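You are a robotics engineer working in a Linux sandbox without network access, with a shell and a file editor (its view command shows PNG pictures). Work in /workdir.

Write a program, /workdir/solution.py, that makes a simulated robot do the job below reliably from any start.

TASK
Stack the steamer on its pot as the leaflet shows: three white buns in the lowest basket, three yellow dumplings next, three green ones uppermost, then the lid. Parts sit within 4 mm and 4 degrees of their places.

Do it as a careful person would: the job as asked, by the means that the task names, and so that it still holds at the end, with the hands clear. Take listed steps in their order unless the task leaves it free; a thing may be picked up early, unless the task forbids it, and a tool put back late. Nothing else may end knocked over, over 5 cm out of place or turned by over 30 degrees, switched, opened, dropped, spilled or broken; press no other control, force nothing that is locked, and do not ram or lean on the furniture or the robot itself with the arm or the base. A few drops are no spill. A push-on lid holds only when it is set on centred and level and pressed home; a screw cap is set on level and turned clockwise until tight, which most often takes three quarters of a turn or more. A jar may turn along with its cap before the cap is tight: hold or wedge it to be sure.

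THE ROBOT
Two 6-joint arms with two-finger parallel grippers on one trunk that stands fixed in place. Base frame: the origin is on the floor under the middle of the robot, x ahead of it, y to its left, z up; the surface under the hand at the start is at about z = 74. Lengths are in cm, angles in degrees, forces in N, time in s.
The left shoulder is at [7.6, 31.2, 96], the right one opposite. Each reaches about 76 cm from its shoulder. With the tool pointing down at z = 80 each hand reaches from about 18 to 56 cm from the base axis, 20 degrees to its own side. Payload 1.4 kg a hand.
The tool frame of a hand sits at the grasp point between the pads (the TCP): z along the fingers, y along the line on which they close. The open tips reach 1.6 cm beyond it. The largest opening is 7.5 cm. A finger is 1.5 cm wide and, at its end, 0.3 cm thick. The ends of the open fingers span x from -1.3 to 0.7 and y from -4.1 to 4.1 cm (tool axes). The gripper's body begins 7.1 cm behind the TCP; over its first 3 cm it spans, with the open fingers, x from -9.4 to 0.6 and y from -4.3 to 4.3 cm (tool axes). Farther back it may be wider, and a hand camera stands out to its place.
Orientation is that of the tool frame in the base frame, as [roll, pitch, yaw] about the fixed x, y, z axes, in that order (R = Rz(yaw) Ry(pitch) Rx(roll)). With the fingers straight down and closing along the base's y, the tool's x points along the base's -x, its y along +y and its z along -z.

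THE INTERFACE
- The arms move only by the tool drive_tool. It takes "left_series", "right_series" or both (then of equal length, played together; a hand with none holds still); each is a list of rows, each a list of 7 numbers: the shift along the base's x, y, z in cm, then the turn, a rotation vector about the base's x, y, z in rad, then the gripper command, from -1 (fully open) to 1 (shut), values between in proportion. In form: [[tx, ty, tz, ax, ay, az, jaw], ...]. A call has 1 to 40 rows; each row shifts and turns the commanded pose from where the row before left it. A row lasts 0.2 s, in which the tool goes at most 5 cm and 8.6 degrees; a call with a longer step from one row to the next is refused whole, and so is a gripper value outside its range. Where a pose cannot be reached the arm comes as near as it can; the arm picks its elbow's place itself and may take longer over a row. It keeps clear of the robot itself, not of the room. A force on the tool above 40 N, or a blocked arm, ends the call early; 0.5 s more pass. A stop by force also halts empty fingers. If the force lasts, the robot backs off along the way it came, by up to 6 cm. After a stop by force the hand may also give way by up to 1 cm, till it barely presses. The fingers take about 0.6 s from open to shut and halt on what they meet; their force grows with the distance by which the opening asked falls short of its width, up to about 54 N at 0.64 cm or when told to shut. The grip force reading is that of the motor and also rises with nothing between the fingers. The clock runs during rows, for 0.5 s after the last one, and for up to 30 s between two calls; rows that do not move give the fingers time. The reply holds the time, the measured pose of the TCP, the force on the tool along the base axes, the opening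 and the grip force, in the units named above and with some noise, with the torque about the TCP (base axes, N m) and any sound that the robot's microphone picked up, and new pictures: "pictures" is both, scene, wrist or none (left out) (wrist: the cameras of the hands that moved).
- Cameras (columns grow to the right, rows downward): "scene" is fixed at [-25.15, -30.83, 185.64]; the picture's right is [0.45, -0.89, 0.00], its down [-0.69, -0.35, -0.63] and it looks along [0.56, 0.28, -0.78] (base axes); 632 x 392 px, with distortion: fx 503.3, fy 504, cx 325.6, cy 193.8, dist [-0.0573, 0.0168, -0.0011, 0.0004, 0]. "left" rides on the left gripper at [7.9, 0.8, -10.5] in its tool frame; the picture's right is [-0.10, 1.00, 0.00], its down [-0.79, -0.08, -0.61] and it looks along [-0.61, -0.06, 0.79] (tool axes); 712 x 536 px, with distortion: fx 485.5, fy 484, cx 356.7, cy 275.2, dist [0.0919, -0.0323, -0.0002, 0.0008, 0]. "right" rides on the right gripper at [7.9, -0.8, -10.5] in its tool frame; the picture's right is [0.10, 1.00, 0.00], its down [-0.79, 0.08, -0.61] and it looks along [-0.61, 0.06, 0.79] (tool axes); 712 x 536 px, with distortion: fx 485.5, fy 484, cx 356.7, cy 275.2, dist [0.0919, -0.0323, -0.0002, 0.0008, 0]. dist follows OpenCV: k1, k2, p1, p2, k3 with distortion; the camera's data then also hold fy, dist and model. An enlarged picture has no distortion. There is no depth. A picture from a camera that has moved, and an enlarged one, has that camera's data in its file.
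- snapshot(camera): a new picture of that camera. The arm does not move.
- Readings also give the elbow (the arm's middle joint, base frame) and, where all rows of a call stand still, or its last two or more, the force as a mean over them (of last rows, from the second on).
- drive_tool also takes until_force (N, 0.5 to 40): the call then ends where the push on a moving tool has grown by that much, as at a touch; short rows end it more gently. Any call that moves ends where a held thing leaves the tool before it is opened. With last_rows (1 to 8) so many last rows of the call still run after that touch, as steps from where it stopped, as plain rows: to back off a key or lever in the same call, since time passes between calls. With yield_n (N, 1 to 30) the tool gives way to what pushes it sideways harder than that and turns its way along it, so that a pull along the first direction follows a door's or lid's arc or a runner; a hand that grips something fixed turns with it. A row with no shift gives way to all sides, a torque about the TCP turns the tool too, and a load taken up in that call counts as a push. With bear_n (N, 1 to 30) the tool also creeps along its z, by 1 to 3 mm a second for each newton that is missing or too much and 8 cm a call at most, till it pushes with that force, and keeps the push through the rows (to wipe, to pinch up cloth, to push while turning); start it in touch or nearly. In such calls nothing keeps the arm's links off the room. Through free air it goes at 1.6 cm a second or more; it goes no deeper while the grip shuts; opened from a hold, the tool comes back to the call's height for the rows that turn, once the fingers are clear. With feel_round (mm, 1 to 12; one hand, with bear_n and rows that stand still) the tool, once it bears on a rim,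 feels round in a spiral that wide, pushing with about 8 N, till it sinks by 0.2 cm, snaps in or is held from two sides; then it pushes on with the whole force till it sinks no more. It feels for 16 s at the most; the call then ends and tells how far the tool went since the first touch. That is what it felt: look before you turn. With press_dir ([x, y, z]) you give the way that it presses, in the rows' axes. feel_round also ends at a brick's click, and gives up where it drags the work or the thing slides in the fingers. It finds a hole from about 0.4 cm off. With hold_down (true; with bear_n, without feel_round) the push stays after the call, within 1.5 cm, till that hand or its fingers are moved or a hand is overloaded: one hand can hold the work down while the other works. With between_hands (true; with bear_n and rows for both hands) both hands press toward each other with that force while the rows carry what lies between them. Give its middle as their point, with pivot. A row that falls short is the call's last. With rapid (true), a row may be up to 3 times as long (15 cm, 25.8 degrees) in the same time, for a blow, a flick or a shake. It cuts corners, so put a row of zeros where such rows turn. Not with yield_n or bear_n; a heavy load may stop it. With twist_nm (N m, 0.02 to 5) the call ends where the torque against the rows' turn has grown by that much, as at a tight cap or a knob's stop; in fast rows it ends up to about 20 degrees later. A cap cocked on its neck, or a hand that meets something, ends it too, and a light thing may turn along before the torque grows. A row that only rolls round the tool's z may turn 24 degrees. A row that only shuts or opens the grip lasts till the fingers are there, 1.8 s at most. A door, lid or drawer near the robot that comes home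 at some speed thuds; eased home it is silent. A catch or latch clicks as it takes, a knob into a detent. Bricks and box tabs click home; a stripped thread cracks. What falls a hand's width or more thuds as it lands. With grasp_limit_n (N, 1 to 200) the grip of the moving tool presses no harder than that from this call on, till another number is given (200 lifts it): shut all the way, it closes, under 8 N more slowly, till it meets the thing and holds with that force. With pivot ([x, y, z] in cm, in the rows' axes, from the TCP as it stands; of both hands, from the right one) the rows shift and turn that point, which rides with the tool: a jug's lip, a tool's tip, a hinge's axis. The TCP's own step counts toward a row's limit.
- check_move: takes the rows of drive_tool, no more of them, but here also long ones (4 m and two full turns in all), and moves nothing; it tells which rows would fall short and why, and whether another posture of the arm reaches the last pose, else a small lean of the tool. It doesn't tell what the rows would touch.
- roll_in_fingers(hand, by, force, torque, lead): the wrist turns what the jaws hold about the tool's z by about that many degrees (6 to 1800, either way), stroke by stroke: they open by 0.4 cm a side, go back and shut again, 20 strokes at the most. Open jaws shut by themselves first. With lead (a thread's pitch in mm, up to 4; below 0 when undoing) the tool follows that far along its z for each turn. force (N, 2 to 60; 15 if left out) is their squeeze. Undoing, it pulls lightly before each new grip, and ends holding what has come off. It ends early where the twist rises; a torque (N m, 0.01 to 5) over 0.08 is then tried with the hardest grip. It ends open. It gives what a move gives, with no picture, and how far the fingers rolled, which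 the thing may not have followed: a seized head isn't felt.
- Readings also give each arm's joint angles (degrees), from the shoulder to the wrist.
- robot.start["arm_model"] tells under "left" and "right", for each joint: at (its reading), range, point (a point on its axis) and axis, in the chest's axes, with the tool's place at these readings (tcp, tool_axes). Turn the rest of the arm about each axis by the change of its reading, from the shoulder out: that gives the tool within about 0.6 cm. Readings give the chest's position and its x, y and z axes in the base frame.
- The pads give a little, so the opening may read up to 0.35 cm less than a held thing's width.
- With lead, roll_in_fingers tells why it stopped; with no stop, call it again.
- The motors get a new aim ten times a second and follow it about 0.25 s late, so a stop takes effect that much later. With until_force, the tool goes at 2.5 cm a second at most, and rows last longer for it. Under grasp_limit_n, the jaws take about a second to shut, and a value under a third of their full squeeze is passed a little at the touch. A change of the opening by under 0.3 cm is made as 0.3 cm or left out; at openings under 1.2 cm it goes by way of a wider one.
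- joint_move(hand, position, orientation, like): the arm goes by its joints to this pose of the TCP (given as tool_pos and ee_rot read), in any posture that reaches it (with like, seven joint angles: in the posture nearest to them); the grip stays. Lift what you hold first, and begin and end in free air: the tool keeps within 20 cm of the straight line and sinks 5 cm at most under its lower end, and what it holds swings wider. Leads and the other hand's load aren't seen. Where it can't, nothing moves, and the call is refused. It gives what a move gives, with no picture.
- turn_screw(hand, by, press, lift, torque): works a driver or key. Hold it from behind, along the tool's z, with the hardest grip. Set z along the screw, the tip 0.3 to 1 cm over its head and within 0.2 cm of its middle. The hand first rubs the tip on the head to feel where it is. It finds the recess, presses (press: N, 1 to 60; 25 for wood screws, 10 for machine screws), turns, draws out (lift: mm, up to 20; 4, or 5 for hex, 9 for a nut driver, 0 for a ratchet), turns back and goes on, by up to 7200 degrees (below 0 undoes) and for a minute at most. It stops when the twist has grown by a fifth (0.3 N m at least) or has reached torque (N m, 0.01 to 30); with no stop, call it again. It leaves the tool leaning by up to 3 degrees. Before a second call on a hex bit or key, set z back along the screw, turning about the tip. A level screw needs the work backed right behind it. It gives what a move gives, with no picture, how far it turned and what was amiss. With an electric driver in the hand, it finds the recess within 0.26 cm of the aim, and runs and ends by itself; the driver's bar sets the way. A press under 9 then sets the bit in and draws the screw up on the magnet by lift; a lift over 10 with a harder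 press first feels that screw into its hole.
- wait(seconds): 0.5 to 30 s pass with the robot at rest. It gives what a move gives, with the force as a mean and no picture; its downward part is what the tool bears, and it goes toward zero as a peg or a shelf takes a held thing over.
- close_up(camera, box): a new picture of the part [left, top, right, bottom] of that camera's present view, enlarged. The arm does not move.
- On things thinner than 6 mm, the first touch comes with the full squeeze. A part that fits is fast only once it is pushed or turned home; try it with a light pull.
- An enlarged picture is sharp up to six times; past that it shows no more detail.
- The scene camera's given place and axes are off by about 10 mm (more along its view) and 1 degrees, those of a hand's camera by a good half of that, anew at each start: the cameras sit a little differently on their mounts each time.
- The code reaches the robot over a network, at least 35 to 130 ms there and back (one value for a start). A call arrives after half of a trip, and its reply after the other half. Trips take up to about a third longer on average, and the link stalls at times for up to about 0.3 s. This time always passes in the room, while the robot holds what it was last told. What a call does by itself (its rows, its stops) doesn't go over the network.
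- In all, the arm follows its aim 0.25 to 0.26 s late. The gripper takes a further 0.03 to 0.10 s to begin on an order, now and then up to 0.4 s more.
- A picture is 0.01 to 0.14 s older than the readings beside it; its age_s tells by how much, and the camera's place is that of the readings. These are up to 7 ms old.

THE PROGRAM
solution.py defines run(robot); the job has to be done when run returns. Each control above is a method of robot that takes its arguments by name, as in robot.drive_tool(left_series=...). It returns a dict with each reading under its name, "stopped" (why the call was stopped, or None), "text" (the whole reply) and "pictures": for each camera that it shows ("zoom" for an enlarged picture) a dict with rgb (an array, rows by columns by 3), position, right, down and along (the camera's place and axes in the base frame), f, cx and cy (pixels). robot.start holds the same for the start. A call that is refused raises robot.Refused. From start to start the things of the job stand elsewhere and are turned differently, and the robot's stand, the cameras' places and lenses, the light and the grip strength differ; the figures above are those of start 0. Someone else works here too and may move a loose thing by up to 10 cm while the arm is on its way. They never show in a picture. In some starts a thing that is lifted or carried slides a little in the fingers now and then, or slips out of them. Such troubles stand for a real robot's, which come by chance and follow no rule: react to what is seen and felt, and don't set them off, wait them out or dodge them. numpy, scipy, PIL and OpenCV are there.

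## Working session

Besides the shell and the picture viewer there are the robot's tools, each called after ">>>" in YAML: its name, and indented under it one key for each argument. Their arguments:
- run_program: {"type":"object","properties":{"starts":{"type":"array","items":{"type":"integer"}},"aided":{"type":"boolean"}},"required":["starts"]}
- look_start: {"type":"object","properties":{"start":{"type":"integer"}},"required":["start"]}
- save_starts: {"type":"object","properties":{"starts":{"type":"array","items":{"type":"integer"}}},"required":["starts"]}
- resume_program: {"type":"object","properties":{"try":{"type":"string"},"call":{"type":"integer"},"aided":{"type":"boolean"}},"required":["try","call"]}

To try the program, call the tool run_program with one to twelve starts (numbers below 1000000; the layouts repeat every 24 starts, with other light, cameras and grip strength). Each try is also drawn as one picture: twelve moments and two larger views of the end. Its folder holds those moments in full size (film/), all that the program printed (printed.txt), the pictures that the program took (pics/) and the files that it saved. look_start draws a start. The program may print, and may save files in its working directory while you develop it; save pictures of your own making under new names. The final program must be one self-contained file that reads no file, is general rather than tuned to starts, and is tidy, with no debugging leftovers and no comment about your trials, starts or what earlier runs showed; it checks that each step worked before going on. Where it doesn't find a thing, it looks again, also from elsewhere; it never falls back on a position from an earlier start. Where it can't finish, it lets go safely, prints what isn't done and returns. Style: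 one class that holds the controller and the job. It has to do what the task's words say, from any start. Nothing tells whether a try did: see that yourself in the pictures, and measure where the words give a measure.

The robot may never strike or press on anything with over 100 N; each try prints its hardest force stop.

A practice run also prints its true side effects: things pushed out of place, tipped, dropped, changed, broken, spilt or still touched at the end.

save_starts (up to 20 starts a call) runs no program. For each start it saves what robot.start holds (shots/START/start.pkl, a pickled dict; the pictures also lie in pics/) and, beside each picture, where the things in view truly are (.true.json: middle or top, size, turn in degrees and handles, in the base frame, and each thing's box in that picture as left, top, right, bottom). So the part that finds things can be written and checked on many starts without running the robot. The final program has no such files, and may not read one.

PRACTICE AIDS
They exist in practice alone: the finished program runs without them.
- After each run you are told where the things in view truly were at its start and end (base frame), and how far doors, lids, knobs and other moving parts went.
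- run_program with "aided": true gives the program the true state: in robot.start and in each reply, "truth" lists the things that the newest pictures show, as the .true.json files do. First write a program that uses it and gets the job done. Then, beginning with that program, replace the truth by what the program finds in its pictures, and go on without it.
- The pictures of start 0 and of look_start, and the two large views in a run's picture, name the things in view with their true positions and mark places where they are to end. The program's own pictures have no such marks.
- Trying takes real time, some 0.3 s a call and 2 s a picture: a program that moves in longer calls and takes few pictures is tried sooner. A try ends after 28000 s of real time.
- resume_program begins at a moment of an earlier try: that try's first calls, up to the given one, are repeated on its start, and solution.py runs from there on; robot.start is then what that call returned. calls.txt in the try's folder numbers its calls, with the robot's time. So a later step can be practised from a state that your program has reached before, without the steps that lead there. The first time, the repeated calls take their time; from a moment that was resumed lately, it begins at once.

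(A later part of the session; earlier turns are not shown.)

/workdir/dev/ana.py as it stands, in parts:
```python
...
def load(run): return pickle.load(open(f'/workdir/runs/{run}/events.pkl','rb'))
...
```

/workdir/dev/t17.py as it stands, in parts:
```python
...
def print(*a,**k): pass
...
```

>>> run_program:
  starts: [29,31,33,38,26,46,30,32,34,35,36,37]
  aided: true

```text
start 29: the program ran to its end; ended at 1052 s after 533 calls; force stops 0; side effects: none; picture: runs/031_start29/film.png
truly, at the start (base frame, cm): steamer pot middle [63.3, 3.9, 77.0], turned -135.0 degrees; steamer basket middle [74.8, 38.0, 76.9], turned -137.0 degrees; pork bun middle [60.9, 22.3, 76.9], turned -95.0 degrees; pork bun middle [42.0, 12.3, 76.9], turned 105.0 degrees; pork bun middle [55.1, 16.5, 76.9], turned -15.0 degrees; steamer basket middle [81.3, 19.4, 76.9], turned -113.0 degrees; shumai dumpling middle [36.1, 6.5, 76.8], turned -175.0 degrees; shumai dumpling middle [59.5, 29.6, 76.8], turned -135.0 degrees; shumai dumpling middle [49.2, 10.7, 76.8], turned 65.0 degrees; steamer basket middle [47.8, -13.6, 76.9], turned -71.0 degrees; cabbage dumpling middle [53.6, 23.8, 76.8], turned -55.0 degrees; cabbage dumpling middle [43.4, 5.0, 76.8], turned 145.0 degrees; cabbage dumpling middle [47.8, 18.0, 76.8], turned 25.0 degrees; steamer lid middle [26.3, -9.2, 76.9], turned -135.0 degrees; dumpling board middle [50.0, 15.8, 74.6], turned -135.0 degrees
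truly, at the end (base frame, cm): steamer pot middle [63.3, 3.9, 77.0], turned -135.0 degrees; steamer basket middle [63.3, 3.9, 82.1], turned -136.0 degrees; steamer basket middle [63.2, 4.0, 87.1], turned -135.0 degrees; steamer basket middle [63.2, 3.9, 92.1], turned -136.0 degrees; steamer lid middle [63.2, 3.8, 97.1], turned 168.0 degrees; knurled nut middle [15.7, -44.0, 74.7], turned -135.0 degrees; knurled nut middle [20.5, -48.8, 74.7], turned -135.0 degrees; bearing block middle [16.3, -53.0, 75.6], turned -135.0 degrees; dough ramp middle [17.7, -62.2, 76.9], turned -135.0 degrees; side frame middle [5.1, -57.8, 78.4], turned -135.0 degrees; dumpling board middle [49.8, 16.1, 74.6], turned -136.0 degrees
calls 533 clock 1051.5 cpu 104

start 31: the program ran to its end; ended at 1409 s after 769 calls; force stops 0; side effects: none; picture: runs/031_start31/film.png
truly, at the start (base frame, cm): steamer pot middle [63.3, 3.9, 77.0], turned -135.0 degrees; steamer basket middle [74.2, 38.3, 76.9], turned -129.0 degrees; pork bun middle [61.9, 22.7, 76.9], turned -95.0 degrees; pork bun middle [43.0, 12.6, 76.9], turned 105.0 degrees; pork bun middle [56.1, 16.9, 76.9], turned -15.0 degrees; steamer basket middle [79.4, 18.2, 76.9], turned -115.0 degrees; shumai dumpling middle [37.2, 6.8, 76.8], turned -175.0 degrees; shumai dumpling middle [60.4, 30.0, 76.8], turned -135.0 degrees; shumai dumpling middle [50.3, 11.1, 76.8], turned 65.0 degrees; steamer basket middle [48.6, -15.0, 76.9], turned -88.0 degrees; cabbage dumpling middle [54.6, 24.2, 76.8], turned -55.0 degrees; cabbage dumpling middle [44.5, 5.3, 76.8], turned 145.0 degrees; cabbage dumpling middle [48.8, 18.4, 76.8], turned 25.0 degrees; steamer lid middle [29.5, -6.3, 76.9], turned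 -143.0 degrees; dumpling board middle [51.0, 16.2, 74.6], turned -135.0 degrees
truly, at the end (base frame, cm): steamer pot middle [63.3, 3.9, 77.0], turned -135.0 degrees; steamer basket middle [63.4, 3.9, 82.1], turned -135.0 degrees; steamer basket middle [63.4, 3.9, 87.1], turned -135.0 degrees; steamer basket middle [63.6, 3.8, 92.1], turned -136.0 degrees; steamer lid middle [63.5, 3.9, 97.1], turned -7.0 degrees; knurled nut middle [15.7, -44.0, 74.7], turned -135.0 degrees; knurled nut middle [20.5, -48.8, 74.7], turned -135.0 degrees; bearing block middle [11.5, -48.2, 75.6], turned -135.0 degrees; bearing block middle [16.3, -53.0, 75.6], turned -135.0 degrees; bridge bar middle [9.0, -54.0, 74.6], turned -135.0 degrees; dough ramp middle [17.7, -62.2, 76.9], turned -135.0 degrees; side frame middle [5.1, -57.8, 78.4], turned -135.0 degrees; dumpling board middle [51.0, 16.2, 74.6], turned -135.0 degrees
calls 769 clock 1409.4 cpu 121

start 33: the program ran to its end; ended at 1031 s after 527 calls; force stops 0; side effects: none; picture: runs/031_start33/film.png
truly, at the start (base frame, cm): steamer pot middle [63.3, 3.9, 77.0], turned -135.0 degrees; steamer basket middle [73.0, 36.3, 76.9], turned -139.0 degrees; pork bun middle [60.7, 22.9, 76.9], turned -96.0 degrees; pork bun middle [41.7, 13.0, 76.9], turned 104.0 degrees; pork bun middle [54.8, 17.2, 76.9], turned -16.0 degrees; steamer basket middle [79.4, 18.2, 76.9], turned -115.0 degrees; shumai dumpling middle [35.8, 7.3, 76.8], turned -176.0 degrees; shumai dumpling middle [59.3, 30.2, 76.8], turned -136.0 degrees; shumai dumpling middle [49.0, 11.5, 76.8], turned 64.0 degrees; steamer basket middle [47.3, -15.7, 76.9], turned -97.0 degrees; cabbage dumpling middle [53.4, 24.5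, 76.8], turned -56.0 degrees; cabbage dumpling middle [43.1, 5.7, 76.8], turned 144.0 degrees; cabbage dumpling middle [47.5, 18.8, 76.8], turned 24.0 degrees; steamer lid middle [27.7, -9.3, 76.9], turned -133.0 degrees; dumpling board middle [49.7, 16.5, 74.6], turned -136.0 degrees; knurled nut middle [15.7, -44.0, 74.7], turned -135.0 degrees
truly, at the end (base frame, cm): steamer pot middle [63.3, 3.9, 77.0], turned -135.0 degrees; steamer basket middle [63.3, 4.0, 82.1], turned -135.0 degrees; steamer basket middle [63.5, 4.0, 87.1], turned -135.0 degrees; steamer basket middle [63.4, 3.9, 92.1], turned -136.0 degrees; steamer lid middle [63.4, 3.9, 97.1], turned 169.0 degrees; knurled nut middle [15.7, -44.0, 74.7], turned -135.0 degrees; knurled nut middle [20.5, -48.8, 74.7], turned -135.0 degrees; bearing block middle [16.3, -53.0, 75.6], turned -135.0 degrees; bridge bar middle [9.0, -54.0, 74.6], turned -135.0 degrees; dough ramp middle [17.7, -62.2, 76.9], turned -135.0 degrees; side frame middle [5.1, -57.8, 78.4], turned -135.0 degrees; dumpling board middle [49.9, 16.5, 74.6], turned -136.0 degrees
calls 527 clock 1031.1 cpu 102

start 38: the program ran to its end; ended at 1054 s after 542 calls; force stops 0; side effects: none; picture: runs/031_start38/film.png
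truly, at the start (base frame, cm): steamer pot middle [63.3, 3.9, 77.0], turned -135.0 degrees; steamer basket middle [72.8, 37.9, 76.9], turned -132.0 degrees; pork bun middle [60.3, 24.0, 76.9], turned -92.0 degrees; pork bun middle [42.0, 12.9, 76.9], turned 108.0 degrees; pork bun middle [54.8, 17.9, 76.9], turned -12.0 degrees; steamer basket middle [79.1, 17.2, 76.9], turned -127.0 degrees; shumai dumpling middle [36.5, 6.8, 76.8], turned -172.0 degrees; shumai dumpling middle [58.5, 31.2, 76.8], turned -132.0 degrees; shumai dumpling middle [49.4, 11.8, 76.8], turned 68.0 degrees; steamer basket middle [47.7, -14.4, 76.9], turned -88.0 degrees; cabbage dumpling middle [53.0, 25.1, 76.8], turned -52.0 degrees; cabbage dumpling middle [43.9, 5.7, 76.8], turned 148.0 degrees; cabbage dumpling middle [47.5, 19.0, 76.8], turned 28.0 degrees; steamer lid middle [30.4, -6.7, 76.9], turned -139.0 degrees; dumpling board middle [49.8, 17.0, 74.6], turned -132.0 degrees
truly, at the end (base frame, cm): steamer pot middle [63.3, 3.9, 77.0], turned -135.0 degrees; steamer basket middle [63.5, 4.0, 82.1], turned -135.0 degrees; steamer basket middle [63.3, 4.0, 87.1], turned -135.0 degrees; steamer basket middle [63.4, 3.9, 92.1], turned -135.0 degrees; steamer lid middle [63.3, 3.9, 97.1], turned 180.0 degrees; knurled nut middle [15.7, -44.0, 74.7], turned -135.0 degrees; knurled nut middle [20.5, -48.8, 74.7], turned -135.0 degrees; dumpling board middle [49.9, 16.9, 74.6], turned -132.0 degrees
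calls 542 clock 1053.7 cpu 103

start 26: the program ran to its end; ended at 1127 s after 568 calls; force stops 0; side effects: none; picture: runs/031_start26/film.png
truly, at the start (base frame, cm): steamer pot middle [63.3, 3.9, 77.0], turned -135.0 degrees; steamer basket middle [74.3, 38.6, 76.9], turned -136.0 degrees; pork bun middle [61.6, 23.4, 76.9], turned -96.0 degrees; pork bun middle [42.5, 13.8, 76.9], turned 104.0 degrees; pork bun middle [55.7, 17.8, 76.9], turned -16.0 degrees; steamer basket middle [80.1, 15.5, 76.9], turned -135.0 degrees; shumai dumpling middle [36.6, 8.2, 76.8], turned -176.0 degrees; shumai dumpling middle [60.3, 30.8, 76.8], turned -136.0 degrees; shumai dumpling middle [49.8, 12.1, 76.8], turned 64.0 degrees; steamer basket middle [47.8, -14.8, 76.9], turned -96.0 degrees; cabbage dumpling middle [54.4, 25.1, 76.8], turned -56.0 degrees; cabbage dumpling middle [43.8, 6.5, 76.8], turned 144.0 degrees; cabbage dumpling middle [48.5, 19.5, 76.8], turned 24.0 degrees; steamer lid middle [29.3, -7.3, 76.9], turned -129.0 degrees; dumpling board middle [50.6, 17.2, 74.6], turned -136.0 degrees
truly, at the end (base frame, cm): steamer pot middle [63.3, 3.9, 77.0], turned -135.0 degrees; steamer basket middle [63.3, 3.9, 82.1], turned -135.0 degrees; steamer basket middle [63.3, 3.8, 87.1], turned -135.0 degrees; steamer basket middle [63.2, 3.9, 92.1], turned -135.0 degrees; steamer lid middle [63.3, 3.9, 97.1], turned -180.0 degrees; knurled nut middle [15.7, -44.0, 74.7], turned -135.0 degrees; knurled nut middle [20.5, -48.8, 74.7], turned -135.0 degrees; bearing block middle [16.3, -53.0, 75.6], turned -135.0 degrees; bridge bar middle [9.0, -54.0, 74.6], turned -135.0 degrees; dough ramp middle [17.7, -62.2, 76.9], turned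 -135.0 degrees; side frame middle [5.1, -57.8, 78.4], turned -135.0 degrees; dumpling board middle [50.6, 17.2, 74.6], turned -136.0 degrees
calls 568 clock 1127.0 cpu 101

start 46: the program ran to its end; ended at 1046 s after 532 calls; force stops 0; side effects: st jade1 broken; picture: runs/031_start46/film.png
truly, at the start (base frame, cm): steamer pot middle [63.3, 3.9, 77.0], turned -135.0 degrees; steamer basket middle [74.3, 39.0, 76.9], turned -129.0 degrees; pork bun middle [60.2, 22.0, 76.9], turned -95.0 degrees; pork bun middle [41.3, 11.8, 76.9], turned 105.0 degrees; pork bun middle [54.4, 16.2, 76.9], turned -15.0 degrees; steamer basket middle [78.5, 19.1, 76.9], turned -135.0 degrees; shumai dumpling middle [35.5, 6.0, 76.8], turned -175.0 degrees; shumai dumpling middle [58.7, 29.3, 76.8], turned -135.0 degrees; shumai dumpling middle [48.6, 10.4, 76.8], turned 65.0 degrees; steamer basket middle [48.8, -15.3, 76.9], turned -82.0 degrees; cabbage dumpling middle [52.9, 23.5, 76.8], turned -55.0 degrees; cabbage dumpling middle [42.8, 4.6, 76.8], turned 145.0 degrees; cabbage dumpling middle [47.1, 17.7, 76.8], turned 25.0 degrees; steamer lid middle [28.5, -6.3, 76.9], turned -138.0 degrees; dumpling board middle [49.3, 15.5, 74.6], turned -135.0 degrees
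truly, at the end (base frame, cm): steamer pot middle [63.3, 3.9, 77.0], turned -135.0 degrees; steamer basket middle [63.4, 3.9, 82.1], turned -135.0 degrees; steamer basket middle [63.4, 3.9, 87.1], turned -135.0 degrees; steamer basket middle [63.3, 3.9, 92.1], turned -135.0 degrees; steamer lid middle [63.1, 3.8, 97.1], turned 173.0 degrees; dumpling board middle [48.8, 16.3, 74.6], turned -138.0 degrees
calls 532 clock 1046.3 cpu 104

start 30: the program ran to its end; ended at 1062 s after 549 calls; force stops 0; side effects: none; picture: runs/031_start30/film.png
truly, at the start (base frame, cm): steamer pot middle [63.3, 3.9, 77.0], turned -135.0 degrees; steamer basket middle [75.3, 39.8, 76.9], turned -130.0 degrees; pork bun middle [61.3, 25.3, 76.9], turned -93.0 degrees; pork bun middle [42.7, 14.7, 76.9], turned 107.0 degrees; pork bun middle [55.7, 19.3, 76.9], turned -13.0 degrees; steamer basket middle [78.6, 17.2, 76.9], turned -137.0 degrees; shumai dumpling middle [37.1, 8.7, 76.8], turned -173.0 degrees; shumai dumpling middle [59.7, 32.5, 76.8], turned -133.0 degrees; shumai dumpling middle [50.1, 13.4, 76.8], turned 67.0 degrees; steamer basket middle [47.6, -13.4, 76.9], turned -113.0 degrees; cabbage dumpling middle [54.0, 26.6, 76.8], turned -53.0 degrees; cabbage dumpling middle [44.4, 7.4, 76.8], turned 147.0 degrees; cabbage dumpling middle [48.4, 20.6, 76.8], turned 27.0 degrees; steamer lid middle [27.7, -9.8, 76.9], turned -136.0 degrees; dumpling board middle [50.6, 18.5, 74.6], turned -133.0 degrees; knurled nut middle [15.7, -44.0, 74.7], turned -135.0 degrees
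truly, at the end (base frame, cm): steamer pot middle [63.3, 3.9, 77.0], turned -135.0 degrees; steamer basket middle [63.3, 3.9, 82.1], turned -135.0 degrees; steamer basket middle [63.3, 3.9, 87.1], turned -135.0 degrees; steamer basket middle [63.3, 3.8, 92.1], turned -135.0 degrees; steamer lid middle [63.2, 3.9, 97.1], turned -178.0 degrees; knurled nut middle [15.7, -44.0, 74.7], turned -135.0 degrees; knurled nut middle [20.5, -48.8, 74.7], turned -135.0 degrees; bearing block middle [11.5, -48.2, 75.6], turned -135.0 degrees; bearing block middle [16.3, -53.0, 75.6], turned -135.0 degrees; bridge bar middle [9.0, -54.0, 74.6], turned -135.0 degrees; dough ramp middle [17.7, -62.2, 76.9], turned -135.0 degrees; side frame middle [5.1, -57.8, 78.4], turned -135.0 degrees; dumpling board middle [50.6, 18.5, 74.6], turned -133.0 degrees
calls 549 clock 1061.7 cpu 107

start 32: the program ran to its end; ended at 1196 s after 605 calls; force stops 0; side effects: st shumai0 broken; picture: runs/031_start32/film.png
truly, at the start (base frame, cm): steamer pot middle [63.3, 3.9, 77.0], turned -135.0 degrees; steamer basket middle [74.5, 39.6, 76.9], turned -135.0 degrees; pork bun middle [61.6, 23.6, 76.9], turned -95.0 degrees; pork bun middle [42.6, 13.6, 76.9], turned 105.0 degrees; pork bun middle [55.7, 17.8, 76.9], turned -15.0 degrees; steamer basket middle [79.1, 18.8, 76.9], turned -124.0 degrees; shumai dumpling middle [36.8, 7.8, 76.8], turned -175.0 degrees; shumai dumpling middle [60.1, 30.9, 76.8], turned -135.0 degrees; shumai dumpling middle [49.9, 12.1, 76.8], turned 65.0 degrees; steamer basket middle [49.1, -13.2, 76.9], turned -79.0 degrees; cabbage dumpling middle [54.3, 25.1, 76.8], turned -55.0 degrees; cabbage dumpling middle [44.1, 6.3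, 76.8], turned 145.0 degrees; cabbage dumpling middle [48.4, 19.3, 76.8], turned 25.0 degrees; steamer lid middle [27.9, -8.4, 76.9], turned -142.0 degrees; dumpling board middle [50.6, 17.1, 74.6], turned -135.0 degrees
truly, at the end (base frame, cm): steamer pot middle [63.3, 3.9, 77.0], turned -135.0 degrees; steamer basket middle [63.3, 3.8, 82.1], turned -135.0 degrees; steamer basket middle [63.3, 3.8, 87.1], turned -135.0 degrees; steamer basket middle [63.1, 3.8, 92.1], turned -135.0 degrees; steamer lid middle [63.1, 3.9, 97.1], turned 173.0 degrees; bearing block middle [16.3, -53.0, 75.6], turned -135.0 degrees; dough ramp middle [17.7, -62.2, 76.9], turned -135.0 degrees; dumpling board middle [50.7, 17.1, 74.6], turned -135.0 degrees
calls 605 clock 1196.2 cpu 109

start 34: the program ran to its end; ended at 1049 s after 532 calls; force stops 0; side effects: st shumai0 broken; picture: runs/031_start34/film.png
truly, at the start (base frame, cm): steamer pot middle [63.3, 3.9, 77.0], turned -135.0 degrees; steamer basket middle [74.5, 40.1, 76.9], turned -136.0 degrees; pork bun middle [61.1, 22.1, 76.9], turned -96.0 degrees; pork bun middle [42.0, 12.5, 76.9], turned 104.0 degrees; pork bun middle [55.2, 16.5, 76.9], turned -16.0 degrees; steamer basket middle [81.1, 21.7, 76.9], turned -133.0 degrees; shumai dumpling middle [36.1, 6.8, 76.8], turned -176.0 degrees; shumai dumpling middle [59.8, 29.5, 76.8], turned -136.0 degrees; shumai dumpling middle [49.2, 10.8, 76.8], turned 64.0 degrees; steamer basket middle [48.9, -13.3, 76.9], turned -97.0 degrees; cabbage dumpling middle [53.8, 23.8, 76.8], turned -56.0 degrees; cabbage dumpling middle [43.3, 5.1, 76.8], turned 144.0 degrees; cabbage dumpling middle [47.9, 18.1, 76.8], turned 24.0 degrees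; steamer lid middle [29.1, -7.0, 76.9], turned -130.0 degrees; dumpling board middle [50.1, 15.9, 74.6], turned -136.0 degrees; knurled nut middle [20.5, -48.8, 74.7], turned -135.0 degrees
truly, at the end (base frame, cm): steamer pot middle [63.3, 3.9, 77.0], turned -135.0 degrees; steamer basket middle [63.3, 3.9, 82.1], turned -135.0 degrees; steamer basket middle [63.3, 3.9, 87.1], turned -135.0 degrees; steamer basket middle [63.3, 3.9, 92.1], turned -135.0 degrees; steamer lid middle [63.3, 3.9, 97.1], turned -18.0 degrees; knurled nut middle [20.5, -48.8, 74.7], turned -135.0 degrees; dumpling board middle [50.6, 15.4, 74.6], turned -136.0 degrees
calls 532 clock 1048.7 cpu 100

start 35: the program ran to its end; ended at 1250 s after 620 calls; force stops 0; side effects: none; picture: runs/031_start35/film.png
truly, at the start (base frame, cm): steamer pot middle [63.3, 3.9, 77.0], turned -135.0 degrees; steamer basket middle [74.3, 36.7, 76.9], turned -135.0 degrees; pork bun middle [61.2, 24.9, 76.9], turned -92.0 degrees; pork bun middle [42.9, 13.8, 76.9], turned 108.0 degrees; pork bun middle [55.8, 18.8, 76.9], turned -12.0 degrees; steamer basket middle [78.1, 18.5, 76.9], turned -138.0 degrees; shumai dumpling middle [37.5, 7.6, 76.8], turned -172.0 degrees; shumai dumpling middle [59.4, 32.1, 76.8], turned -132.0 degrees; shumai dumpling middle [50.3, 12.7, 76.8], turned 68.0 degrees; steamer basket middle [46.5, -15.9, 76.9], turned -85.0 degrees; cabbage dumpling middle [53.9, 26.0, 76.8], turned -52.0 degrees; cabbage dumpling middle [44.8, 6.6, 76.8], turned 148.0 degrees; cabbage dumpling middle [48.4, 19.9, 76.8], turned 28.0 degrees; steamer lid middle [29.4, -6.4, 76.9], turned -140.0 degrees; dumpling board middle [50.7, 17.8, 74.6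], turned -132.0 degrees; knurled nut middle [15.7, -44.0, 74.7], turned -135.0 degrees
truly, at the end (base frame, cm): steamer pot middle [63.3, 3.9, 77.0], turned -135.0 degrees; steamer basket middle [63.4, 3.9, 82.1], turned -135.0 degrees; steamer basket middle [63.4, 3.8, 87.1], turned -135.0 degrees; steamer basket middle [63.2, 3.8, 92.1], turned -135.0 degrees; steamer lid middle [63.2, 3.9, 97.1], turned 135.0 degrees; knurled nut middle [15.7, -44.0, 74.7], turned -135.0 degrees; knurled nut middle [20.5, -48.8, 74.7], turned -135.0 degrees; bearing block middle [16.3, -53.0, 75.6], turned -135.0 degrees; dough ramp middle [17.7, -62.2, 76.9], turned -135.0 degrees; dumpling board middle [50.7, 17.8, 74.6], turned -132.0 degrees; side frame middle [5.1, -57.8, 78.4], turned -135.0 degrees
calls 620 clock 1250.2 cpu 114

start 36: the program ran to its end; ended at 1635 s after 913 calls; force stops 0; side effects: st shumai2 broken; picture: runs/031_start36/film.png
truly, at the start (base frame, cm): steamer pot middle [63.3, 3.9, 77.0], turned -135.0 degrees; steamer basket middle [74.2, 38.4, 76.9], turned -144.0 degrees; pork bun middle [61.2, 23.9, 76.9], turned -96.0 degrees; pork bun middle [42.2, 14.1, 76.9], turned 104.0 degrees; pork bun middle [55.3, 18.2, 76.9], turned -16.0 degrees; steamer basket middle [80.5, 16.2, 76.9], turned -131.0 degrees; shumai dumpling middle [36.3, 8.4, 76.8], turned -176.0 degrees; shumai dumpling middle [59.8, 31.2, 76.8], turned -136.0 degrees; shumai dumpling middle [49.4, 12.5, 76.8], turned 64.0 degrees; steamer basket middle [48.6, -14.2, 76.9], turned -90.0 degrees; cabbage dumpling middle [53.9, 25.5, 76.8], turned -56.0 degrees; cabbage dumpling middle [43.5, 6.8, 76.8], turned 144.0 degrees; cabbage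 dumpling middle [48.1, 19.8, 76.8], turned 24.0 degrees; steamer lid middle [29.1, -8.3, 76.9], turned -136.0 degrees; dumpling board middle [50.2, 17.6, 74.6], turned -136.0 degrees
truly, at the end (base frame, cm): steamer pot middle [63.3, 3.9, 77.0], turned -135.0 degrees; steamer basket middle [63.3, 4.0, 82.1], turned -136.0 degrees; pork bun middle [65.7, 1.4, 82.1], turned -25.0 degrees; steamer basket middle [63.3, 4.0, 87.1], turned -135.0 degrees; shumai dumpling middle [36.3, 8.4, 76.8], turned -176.0 degrees; shumai dumpling middle [65.8, 1.4, 87.0], turned -107.0 degrees; shumai dumpling middle [53.5, 6.4, 75.4], turned 45.0 degrees; steamer basket middle [48.6, -14.2, 76.9], turned -90.0 degrees; cabbage dumpling middle [53.9, 25.5, 76.8], turned -56.0 degrees; cabbage dumpling middle [43.5, 6.8, 76.8], turned 144.0 degrees; cabbage dumpling middle [48.1, 19.8, 76.8], turned 24.0 degrees; steamer lid middle [29.1, -8.3, 76.9], turned -136.0 degrees; knurled nut middle [15.7, -44.0, 74.7], turned -135.0 degrees; knurled nut middle [20.5, -48.8, 74.7], turned -135.0 degrees; bearing block middle [16.3, -53.0, 75.6], turned -135.0 degrees; dough ramp middle [17.7, -62.2, 76.9], turned -135.0 degrees
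calls 913 clock 1634.8 cpu 182

start 37: the program ran to its end; ended at 1045 s after 525 calls; force stops 0; side effects: none; picture: runs/031_start37/film.png
truly, at the start (base frame, cm): steamer pot middle [63.3, 3.9, 77.0], turned -135.0 degrees; steamer basket middle [74.0, 39.0, 76.9], turned -132.0 degrees; pork bun middle [61.8, 24.1, 76.9], turned -96.0 degrees; pork bun middle [42.8, 14.2, 76.9], turned 104.0 degrees; pork bun middle [55.9, 18.4, 76.9], turned -16.0 degrees; steamer basket middle [78.5, 18.2, 76.9], turned -124.0 degrees; shumai dumpling middle [36.9, 8.5, 76.8], turned -176.0 degrees; shumai dumpling middle [60.4, 31.4, 76.8], turned -136.0 degrees; shumai dumpling middle [50.1, 12.6, 76.8], turned 64.0 degrees; steamer basket middle [47.9, -15.7, 76.9], turned -96.0 degrees; cabbage dumpling middle [54.5, 25.7, 76.8], turned -56.0 degrees; cabbage dumpling middle [44.2, 6.9, 76.8], turned 144.0 degrees; cabbage dumpling middle [48.7, 19.9, 76.8], turned 24.0 degrees; steamer lid middle [28.0, -8.4, 76.9], turned -140.0 degrees; dumpling board middle [50.8, 17.7, 74.6], turned -136.0 degrees
truly, at the end (base frame, cm): steamer pot middle [63.3, 3.9, 77.0], turned -135.0 degrees; steamer basket middle [63.3, 3.9, 82.1], turned -136.0 degrees; steamer basket middle [63.3, 4.0, 87.1], turned -135.0 degrees; steamer basket middle [63.2, 4.0, 92.1], turned -135.0 degrees; steamer lid middle [63.3, 4.0, 97.1], turned -44.0 degrees; dumpling board middle [50.9, 17.7, 74.6], turned -136.0 degrees
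calls 525 clock 1045.3 cpu 104
```

```bash
cd /workdir/dev; python ana.py 031 | cut -c1-220; for f in ../runs/031_*/dev.log; do echo -n "$(echo $f | cut -d/ -f3) "; grep "^closed" $f | grep -v "basket\|lid" | awk '{printf "%s%s ", substr($2,1,1), $3}'; echo; done; cat grip.py; grep -v "^   \|^plan\|^closed\|^discover\|^reviewed\|^seated\|^handles" ../runs/031_*/dev.log | cut -c9-200
```

```text
26   B0.00 b(+0.02,-0.02)  b(+0.06,+0.07)  b(-0.17,-0.06)  B0.10 s(+0.02,-0.12)  s(-0.04,+0.07)  s(+0.03,+0.04)  B0.10 g(-0.08,-0.02)  g(-0.14,-0.03)  g(+0.03,-0.06) 
29   B0.00 b(+0.02,-0.12)  b(-0.14,-0.03)  b(-0.07,-0.06)  B0.14 s(-0.28,-0.12)  s(-0.14,+0.17)  s(+0.03,+0.14)  B0.10 g(-0.08,-0.02)  g(-0.04,+0.17)  g(+0.03,+0.04) 
30   B0.00 b(+0.02,-0.02)  b(+0.06,-0.13)  b(+0.03,-0.06)  B0.00 s(+0.02,-0.02)  s(-0.04,-0.03)  s(+0.03,+0.04)  B0.10 g(+0.02,-0.02)  g(+0.06,-0.03)  g(+0.03,-0.06) 
31   B0.10 b(+0.02,-0.02)  b(+0.06,+0.17)  b(-0.07,+0.04)  B0.10 s(+0.02,-0.02)  s(-0.04,+0.17)  s(+0.03,+0.04)  B0.32 g(+0.62,-0.02)! g(+0.36,+0.17)! g(+0.43,-0.06)!
32   B0.10 b(+0.02,-0.02)  b(+0.06,-0.13)  b(-0.07,+0.04)  B0.10 s(-0.08,-0.12)  s(-0.04,-0.03)  s(-0.07,-0.16)  B0.22 g(-0.18,+0.18)  g(-0.04,-0.03)  g(-0.07,-0.16) 
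33   B0.10 b(+0.12,+0.08)  b(-0.14,+0.07)  b(-0.07,+0.04)  B0.22 s(+0.12,-0.02)  s(+0.06,+0.17)  s(+0.13,+0.24)  B0.10 g(+0.02,-0.12)  g(+0.06,+0.07)  g(+0.03,+0.04) 
34   B0.00 b(+0.12,+0.08)  b(+0.06,-0.03)  b(-0.17,-0.16)  B0.00 s(+0.02,+0.08)  s(-0.04,+0.07)  s(+0.03,-0.06)  B0.00 g(-0.08,+0.08)  g(-0.14,-0.03)  g(-0.07,-0.16) 
35   B0.10 b(+0.02,+0.08)  b(-0.04,+0.17)  b(-0.07,+0.04)  B0.14 s(+0.12,-0.12)  s(+0.06,-0.03)  s(-0.07,-0.06)  B0.14 g(+0.02,-0.12)  g(-0.04,-0.03)  g(-0.07,-0.06) 
36   B0.10 b(-0.18,+0.08)  b(-0.04,+0.07)  b(+0.03,+0.24) T146 B0.10 s(-0.08,+0.08)  - - B0.10 - - -
37   B0.00 b(+0.12,-0.02)  b(-0.04,+0.17)  b(-0.07,+0.14)  B0.10 s(+0.02,-0.12)  s(+0.06,+0.07)  s(+0.03,+0.14)  B0.14 g(+0.02,+0.08)  g(-0.04,+0.17)  g(+0.03,+0.04) 
38   B0.22 b(+0.22,+0.08)  b(+0.16,-0.03)  b(+0.23,-0.16)  B0.10 s(+0.02,-0.02)  s(-0.04,+0.17)  s(+0.13,+0.04)  B0.10 g(+0.12,-0.02)  g(+0.16,+0.07)  g(+0.03,-0.16) 
46   B0.10 b(+0.02,+0.08)  b(-0.04,-0.03)  b(+0.03,+0.04)  B0.10 s(+0.12,-0.02)  s(+0.06,-0.03)  s(+0.03,-0.06)  B0.00 g(+0.02,+0.08)  g(+0.06,+0.07)  g(+0.03,-0.16) 
031_start26 b3.91 b3.72 b4.07 s3.02 s3.11 s3.19 s2.98 g3.36 g3.63 g3.55 
031_start29 b3.69 b4.14 b4.2 s3.09 s2.94 s3.21 g3.45 g3.42 g3.42 
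031_start30 b4.05 b3.78 b4.13 s3.1 s3.19 s3.19 g3.27 g3.32 g3.4 
031_start31 b4.03 b3.82 b3.98 s3.0 s3.05 s3.02 g3.55 g3.43 g3.5 
031_start32 b3.72 b4.06 b4.06 s3.11 s3.08 s3.22 s2.91 g3.47 g3.42 g3.36 
031_start33 b4.0 b4.03 b4.14 s2.92 s3.11 s3.11 g3.48 g3.33 g3.48 
031_start34 b3.85 b3.89 b3.81 s3.11 s3.07 s3.15 g3.48 g3.33 g3.51 
031_start35 b3.86 b3.86 b3.98 b4.13 s3.12 s2.96 s3.2 s3.2 g3.28 g3.39 g3.63 
031_start36 b3.89 b3.69 b3.89 b3.67 b3.95 s3.17 s3.14 s2.25 
031_start37 b4.0 b4.08 b3.96 s3.04 s3.12 s3.12 g3.44 g3.56 g3.36 
031_start38 b4.12 b4.05 b3.98 s3.13 s3.06 s3.29 g3.63 g3.45 g3.52 
031_start46 b4.12 b4.05 b4.07 s3.1 s2.93 s3.25 g3.46 g2.93 g3.42 
from ana import *
import re
for d in sorted(glob.glob(f'/workdir/runs/{sys.argv[1]}_*')):
    run=d.split('/')[-1]; start,EV=load(run); F={e[1]:e for e in EV if e[0]=='feel'}
    n=0
    for l in open(d+'/dev.log'):
        m=re.match(r'\s+settle (\d+)',l)
        if m: n=int(m.group(1))
        m=re.match(r'plan \w+ \[.*?\] (\w+) \S+ \S+ tilt (\S+) incline (\S+)',l)
        if m: h=m.group(1); pl=m.group(2,3)
        if l.startswith('closed '+sys.argv[2]):
            s=''
            for k in range(n+1,n+6):
                if k in F: s+=' %.2f/%.1f(%.1f)'%(*F[k][3][h][:2],F[k][2]-F[max(j for j in F if j<k)][2])
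            print(run[9:],n,pl,s,re.sub(' +',' ',l[l.index('['):].strip())[:22])
031_start26/dev.log:The steamer is stacked.
031_start26/dev.log:END 568 1127.0
031_start29/dev.log:Not in place: shumai
031_start29/dev.log:END 533 1051.5
031_start30/dev.log:a shumai is no longer where it was
031_start30/dev.log:The steamer is stacked.
031_start30/dev.log:END 549 1061.7
031_start31/dev.log:Not in place: green
031_start31/dev.log:END 769 1409.4
031_start32/dev.log:The steamer is stacked.
031_start32/dev.log:END 605 1196.2
031_start33/dev.log:The steamer is stacked.
031_start33/dev.log:END 527 1031.1
031_start34/dev.log:The steamer is stacked.
031_start34/dev.log:END 532 1048.7
031_start35/dev.log:The steamer is stacked.
031_start35/dev.log:END 620 1250.2
031_start36/dev.log:EVENT 108 stopped in row 17 (left hand): the held thing left the tool; the commanded pose is now the measured one ['heard: thud']
031_start36/dev.log:SHORT 108 stopped in row 17 (left hand): the held thing left the tool; the commanded pose is now the measured one []
031_start36/dev.log:the bun slipped out of the left hand
031_start36/dev.log:a bun is no longer where it was
031_start36/dev.log:the shumai is not seen in the left hand
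031_start36/dev.log:EVENT 455 stopped in row 9 (left hand): the held thing left the tool; the commanded pose is now the measured one []
031_start36/dev.log:SHORT 455 stopped in row 9 (left hand): the held thing left the tool; the commanded pose is now the measured one []
031_start36/dev.log:the shumai slipped out of the left hand
031_start36/dev.log:a shumai is not to be found
031_start36/dev.log:a shumai is not to be found
031_start36/dev.log:a shumai is not to be found
031_start36/dev.log:a shumai is not to be found
031_start36/dev.log:a shumai is not to be found
031_start36/dev.log:a shumai is not to be found
031_start36/dev.log:a shumai is not to be found
031_start36/dev.log:a shumai is not to be found
031_start36/dev.log:a shumai is not to be found
031_start36/dev.log:a shumai is not to be found
031_start36/dev.log:a shumai is not to be found
031_start36/dev.log:a shumai is not to be found
031_start36/dev.log:Stopped: the step with the shumai did not succeed
031_start36/dev.log:Not in place: shumai, shumai, basket, green, green, green, lid
031_start36/dev.log:END 913 1634.8
031_start37/dev.log:The steamer is stacked.
031_start37/dev.log:END 525 1045.3
031_start38/dev.log:The steamer is stacked.
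031_start38/dev.log:END 542 1053.7
031_start46/dev.log:The steamer is stacked.
031_start46/dev.log:END 532 1046.3
```

```bash
cd /workdir/dev; cat > feel.py <<'E'
from ana import *
run,lo,hi=sys.argv[1],int(sys.argv[2]),int(sys.argv[3])
start,EV=load(run)
for e in EV:
    if e[0]=='feel' and lo<=e[1]<=hi: print(e[1],e[2],e[3]['left'],e[3]['right'])
E
grep -n "^plan shumai" ../runs/031_start34/dev.log; awk '/^plan shumai/{c++} c>=3' ../runs/031_start34/dev.log | sed -n 1,32p | cut -c1-250
```

```text
162:plan shumai [59.2 29.8 75.2] left 1.95 6.0 tilt 51.0 incline 0.0 lean 0.0 heads -24.0 -15.0
184:plan shumai [48.8 11.2 75.2] left 1.48 6.0 tilt 54.0 incline 0.0 lean 0.0 heads -24.0 27.0
206:plan shumai [35.7  7.1 75.2] left 1.11 6.0 tilt 36.0 incline -5.0 lean 0.0 heads -132.0 -3.0
plan shumai [35.7  7.1 75.2] left 1.11 6.0 tilt 36.0 incline -5.0 lean 0.0 heads -132.0 -3.0
   viewpoint r merit -2.2 heading 79 slant 22.0 span 33 roll -60.0
   route r -9 0 0 ends [3.  4.2] least 2.9
   route l 2 0 0 ends [3.3 1.9] least 1.9
   look 311 l t606 2 | sh 0.97/1 e[ 0.01 -0.06 -0.03] tl0/0
   settle 311 True 0 [-0.06  0.25 -0.21 -0.03  0.4   0.07] -> [-0.06  0.25 -0.21 -0.03  0.4   0.07]
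   look 314 l t610 3 | gr 0.94/1 e[ 0.05  0.02 -0.03] tl0/0 | sh 0.95/3 e[ 0.01 -0.06 -0.03] tl0/0
   settleH 315 True 1 [ 0.3  -0.31  0.    0.08 -0.43 -0.29] -> [-0.06 -0.08  0.    0.58  0.51 -0.25]
   settle 316 True 1 [-0.41  0.11 -0.82  1.21  1.67 -0.24] -> [ 0.09 -0.    0.02  0.44  0.39  0.01]
closed shumai 3.15 [0.09 0.03 0.04 0.45 0.42 0.07]
   look 319 l t620 3 | gr 1.00/1 e[ 0.05  0.02 -0.03] tl0/0 | sh* 0.92/4 e[ 0.1  -0.04  0.01] tl1/2
   look 322 l t624 2 | sh* 0.64/4 e[ 0.15 -0.06  0.22] tl3/2
   setting merit 0.62 [ 0.  0.  0.  0.  0. 78.] held [   1.58    0.15    2.49 -142.67  -75.4    46.36]
   route l 2 0 0 ends [3.3 2.7] least 2.6
   look 327 l t639 4 | ba 0.94/1 e[0.   0.05 0.01] tl0/0 | sh 0.96/1 e[-0.01  0.07  0.01] tl0/0 | sh 0.93/3 e[-0.05 -0.02 -0.  ] tl0/0 | sh* 0.57/2 e[-0.1   0.07  0.19] tl6/8
   look 329 r t641 6 | ba 0.96/2 e[-0.02  0.06  0.01] tl0/0 | sh 0.92/1 e[-0.06  0.01  0.01] tl0/0 | sh 0.95/0 e[0.01 0.08 0.01] tl0/0 | sh* 0.92/3 e[-0.07  0.06  0.13] tl6/8
   setting merit 0.77 [ 0.  0.  0.  0.  0. 81.] held [   1.58    0.15    2.6  -142.57  -74.9    45.15]
   settle 330 True 1 [ 0.02 -0.04 -0.4   0.26 -0.87  3.46] -> [ 0.1  -0.01 -0.19  0.19 -0.83  1.51]
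   settleH 332 True 1 [-0.11  0.01 -0.    1.09  1.91 -0.16] -> [-0.07  0.02 -0.    0.98  1.85 -0.02]
   gap 0.47 drop 0.00
   settleH 332 True 0 [-0.07  0.02 -0.    0.98  1.85 -0.02] -> [-0.07  0.02 -0.    0.98  1.85 -0.02]
   settle 336 False 3 [-0.13  0.05 -0.14  1.1   2.04 -0.05] -> [-0.05  0.06 -0.22  1.21  1.71  0.08]
   release 337 [0.43 0.48 0.56] 4.51
   viewpoint l merit -1.2 heading -24 slant 70.0 span 29 roll -120.0
   route l -9 0 0 ends [4.9 8.2] least 4.4
   look 343 l t669 4 | ba 0.95/1 e[-0.01  0.06  0.01] tl0/0 | sh 0.72/0 e[-0.05  0.02  0.01] tl0/0 | sh 0.92/2 e[-0.   0.1  0. ] tl0/0 | sh 0.74/2 e[-0.07  0.01  0.  ] tl0/0
   viewpoint r merit -3.2 heading 55 slant 56.0 span 33 roll -90.0
   route r -9 0 0 ends [6.5 3.8] least 3.8
   look 347 r t674 7 | ba 0.98/2 e[-0.03  0.    0.01] tl0/0 | sh 0.82/1 e[-0.06 -0.04  0.01] tl0/0 | sh 0.96/12 e[-0.06 -0.2  -0.01] tl0/0 | sh 0.74/4 e[-0.03  0.03  0.  ] tl0/0 | sl 0.6 sh0.85 n2351 est 0.5
reviewed shumai [0.11 0.01 0.06 0.  ] [2, 2, 2]
reviewed shumai [0.08 0.01 0.02 0.  ] [2, 2, 2]
reviewed shumai [0.25 0.03 0.17 0.  ] [2, 2, 2]
```

```bash
cd /workdir/dev; awk '/^plan shumai/{c++} c>=3' ../runs/031_start32/dev.log | sed -n 1,62p | cut -c1-250
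```

```text
plan shumai [36.5  7.9 75.2] left 0.92 6.0 tilt 36.0 incline -9.0 lean 0.0 heads -144.0 -21.0
   viewpoint r merit -1.7 heading 67 slant 22.0 span 29 roll 0.0
   route r -9 0 0 ends [3.8 7.4] least 3.8
   route l -9 0 0 ends [9.1 1.6] least 1.6
   look 313 l t607 2 | sh 1.00/3 e[ 0.08  0.23 -0.03] tl0/0
   settle 314 True 1 [-0.34 -0.07  0.02  0.18  0.26 -0.93] -> [-0.1  -0.02 -0.01 -0.02 -0.12 -0.71]
   look 317 l t612 2 | sh 0.97/2 e[ 0.07  0.22 -0.03] tl0/0
   settleH 318 True 1 [ 0.44  0.07  0.    0.09 -0.38  0.16] -> [0.1  0.07 0.   0.28 0.39 0.1 ]
   settle 319 True 1 [-0.18  0.22 -0.64  0.74  1.28  0.11] -> [ 0.03  0.02 -0.07  0.32  0.45 -0.  ]
closed shumai 3.22 [ 0.04 -0.01 -0.04  0.29  0.38 -0.04]
   look 322 l t622 2 | sh* 0.93/7 e[0.07 0.16 0.01] tl2/1
   setting merit 0.66 [ 0.  0.  0.  0.  0. 81.] held [   1.49    0.27    2.57 -149.26  -72.41   50.17]
   route l -9 14 14 ends [3.4 2.7] least 2.3
   look 328 l t642 4 | ba 0.96/3 e[ 0.04 -0.01 -0.01] tl0/0 | sh 0.96/1 e[ 0.    0.04 -0.02] tl0/0 | sh 0.95/1 e[ 0.04  0.05 -0.02] tl0/0 | sh* 0.72/13 e[-0.25  0.    0.5 ] tl5/13
   look 330 r t643 6 | ba 0.94/1 e[ 0.03  0.01 -0.01] tl0/0 | sh 0.72/4 e[-0.02  0.03 -0.02] tl0/0 | sh 0.91/1 e[ 0.    0.04 -0.02] tl0/0 | sh* 0.72/6 e[-0.1  -0.09  0.34] tl6/13
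   setting merit 0.97 [ 0.  0.  0.  0.  0. 78.] held [   1.47    0.08    2.87 -149.45  -72.65   50.22]
   settle 331 True 1 [-0.    0.46 -0.2   0.26  0.19 -2.68] -> [ 0.12 -0.12 -0.07 -0.71 -0.26 -1.27]
   settleH 336 True 4 [ 0.28 -0.31 -0.   -0.16 -0.27 -0.3 ] -> [ 0.05 -0.01 -0.    0.28  0.27 -0.05]
   gap 0.62 drop 0.00
   settleH 336 True 0 [ 0.05 -0.01 -0.    0.28  0.27 -0.05] -> [ 0.05 -0.01 -0.    0.28  0.27 -0.05]
   settle 342 False 3 [-0.17  0.1  -0.42  0.59  0.87 -0.06] -> [-0.3   0.18 -0.41  0.61  1.12 -0.07]
   release 343 [0.89 0.97 1.05] 4.96
   viewpoint l merit -2.0 heading -37 slant 63.0 span 29 roll -120.0
   route l -9 0 0 ends [4.2 7. ] least 4.0
   look 349 l t678 4 | ba 0.97/3 e[ 0.03 -0.01 -0.  ] tl0/0 | sh 0.83/3 e[-0.05  0.03 -0.02] tl0/0 | sh 0.97/3 e[ 0.    0.04 -0.02] tl0/0 | sh 0.91/8 e[-0.2   0.29 -0.01] tl0/0
   viewpoint r merit -2.4 heading 31 slant 63.0 span 29 roll 120.0
   route r -9 0 0 ends [7.4 8.2] least 7.4
   look 353 r t688 4 | ba 0.97/3 e[ 0.05 -0.02  0.  ] tl0/0 | sh 0.72/4 e[-0.06  0.   -0.02] tl0/0 | sh 0.83/11 e[-0.22  0.12 -0.02] tl0/0 | sh 0.77/6 e[-0.01  0.01 -0.02] tl0/0
reviewed shumai [0.12 0.02 0.19 0.  ] [2, 2, 2]
reviewed shumai [0.21 0.02 0.13 0.  ] [2, 2, 2]
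reviewed shumai [0.34 0.03 0.09 0.  ] [2, 2, 2]
plan shumai [59.6  2.6 85.4] left 0.8 5.1 tilt 36.0 incline -9.0 lean 0.0 heads -21.0 -21.0
   viewpoint r merit -2.3 heading 67 slant 22.0 span 29 roll 0.0
   route r -9 0 0 ends [8.2 7.3] least 7.3
   route l -9 0 0 ends [7.  2.3] least 2.3
   look 360 l t708 4 | ba 0.95/6 e[ 0.06 -0.01  0.01] tl0/0 | sh 0.82/2 e[-0.04  0.02 -0.02] tl0/0 | sh 0.71/5 e[-0.23  0.1  -0.03] tl0/0 | sh 0.96/1 e[ 0.01  0.02 -0.01] tl0/0
   settle 361 True 1 [ 0.1  -0.03  0.75  0.06 -1.11 -0.33] -> [ 0.08 -0.01  0.15  0.32 -0.57 -0.32]
   look 364 l t714 2 | ba 0.86/26 e[ 0.3  -0.22 -0.01] tl1/0 | ba 0.81/6 e[ 0.3  -0.22 -0.01] tl1/0 | sh 1.00/6 e[ 0.24 -0.17 -0.02] tl0/0
   settleH 365 True 1 [ 0.35 -0.39 -0.   -0.17 -0.07 -0.12] -> [ 0.13 -0.12 -0.    0.12  0.51  0.01]
   settle 369 True 4 [ 0.04 -0.07 -0.83  0.47  1.23  0.02] -> [-0.11 -0.09  0.09  0.52  0.85 -0.01]
closed shumai 2.91 [-0.21  0.   -0.08  0.68  1.16  0.02]
   look 372 l t729 1 | ba 0.82/0 e[ 0.29 -0.27 -0.01] tl1/0
   setting merit 1.02 [ 0.  0.  0.  0.  0. 75.] held [   1.76    0.37    2.46 -148.2   -72.36   54.92]
   route l 2 0 0 ends [2.1 2.6] least 2.1
   look 377 l t737 4 | ba 0.97/16 e[0.02 0.   0.01] tl0/0 | sh 0.92/1 e[-0.08  0.05 -0.  ] tl0/0 | sh 0.92/1 e[-0.04  0.05  0.  ] tl0/0 | sh* 0.66/4 e[ 0.1   0.03 -0.04] tl6/6
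   look 379 r t738 6 | ba 0.96/1 e[ 0.03 -0.    0.02] tl0/0 | sh 0.74/2 e[-0.06  0.04  0.  ] tl0/0 | sh 0.87/1 e[-0.02  0.04  0.01] tl0/0 | sh* 1.00/3 e[ 0.09  0.1  -0.05] tl7/6
   setting merit 1.04 [ 0.  0.  0.  0.  0. 81.] held [   1.71    0.4     2.36 -148.07  -71.71   53.26]
   settle 380 True 1 [ 0.07 -0.08 -0.52  1.18  1.03  5.44] -> [ 0.02 -0.09  0.56  0.8   0.14  1.56]
   settleH 384 True 3 [ 0.15 -0.07 -0.    0.03 -0.31 -0.03] -> [-0.02 -0.03 -0.    0.05  0.09 -0.13]
   gap 0.65 drop 0.00
   settleH 384 True 0 [-0.02 -0.03 -0.    0.05  0.09 -0.13] -> [-0.02 -0.03 -0.    0.05  0.09 -0.13]
   settle 387 True 1 [-0.22  0.06 -0.12  0.18  0.35 -0.12] -> [-0.08  0.04 -0.02  0.03  0.06 -0.08]
   release 388 [0.49 0.58 0.68] 4.93
   viewpoint l merit -2.0 heading -37 slant 63.0 span 29 roll -120.0
   route l -9 0 0 ends [2.9 7. ] least 2.9
   look 394 l t767 4 | ba 0.97/1 e[ 0.04 -0.01  0.02] tl0/0 | sh 0.96/10 e[-0.08  0.04  0.  ] tl0/0 | sh 0.93/2 e[-0.01  0.04  0.01] tl0/0 | sh 0.91/10 e[-0.07  0.26  0.02] tl0/0
   viewpoint r merit -2.4 heading 31 slant 63.0 span 29 roll 120.0
   route r -9 0 0 ends [7.3 8.3] least 7.3
   look 398 r t777 4 | ba 0.95/1 e[ 0.04 -0.02  0.03] tl0/0 | sh 0.90/1 e[-0.07  0.03  0.01] tl0/0 | sh 0.85/9 e[-0.12  0.12  0.01] tl0/0 | sh 0.96/11 e[-0.02  0.02  0.02] tl0/0
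reviewed shumai [0.11 0.02 0.43 0.  ] [2, 2, 2]
reviewed shumai [0.23 0.02 0.16 0.  ] [2, 2, 2]
reviewed shumai [0.22 0.02 0.13 0.  ] [2, 2, 2]
```

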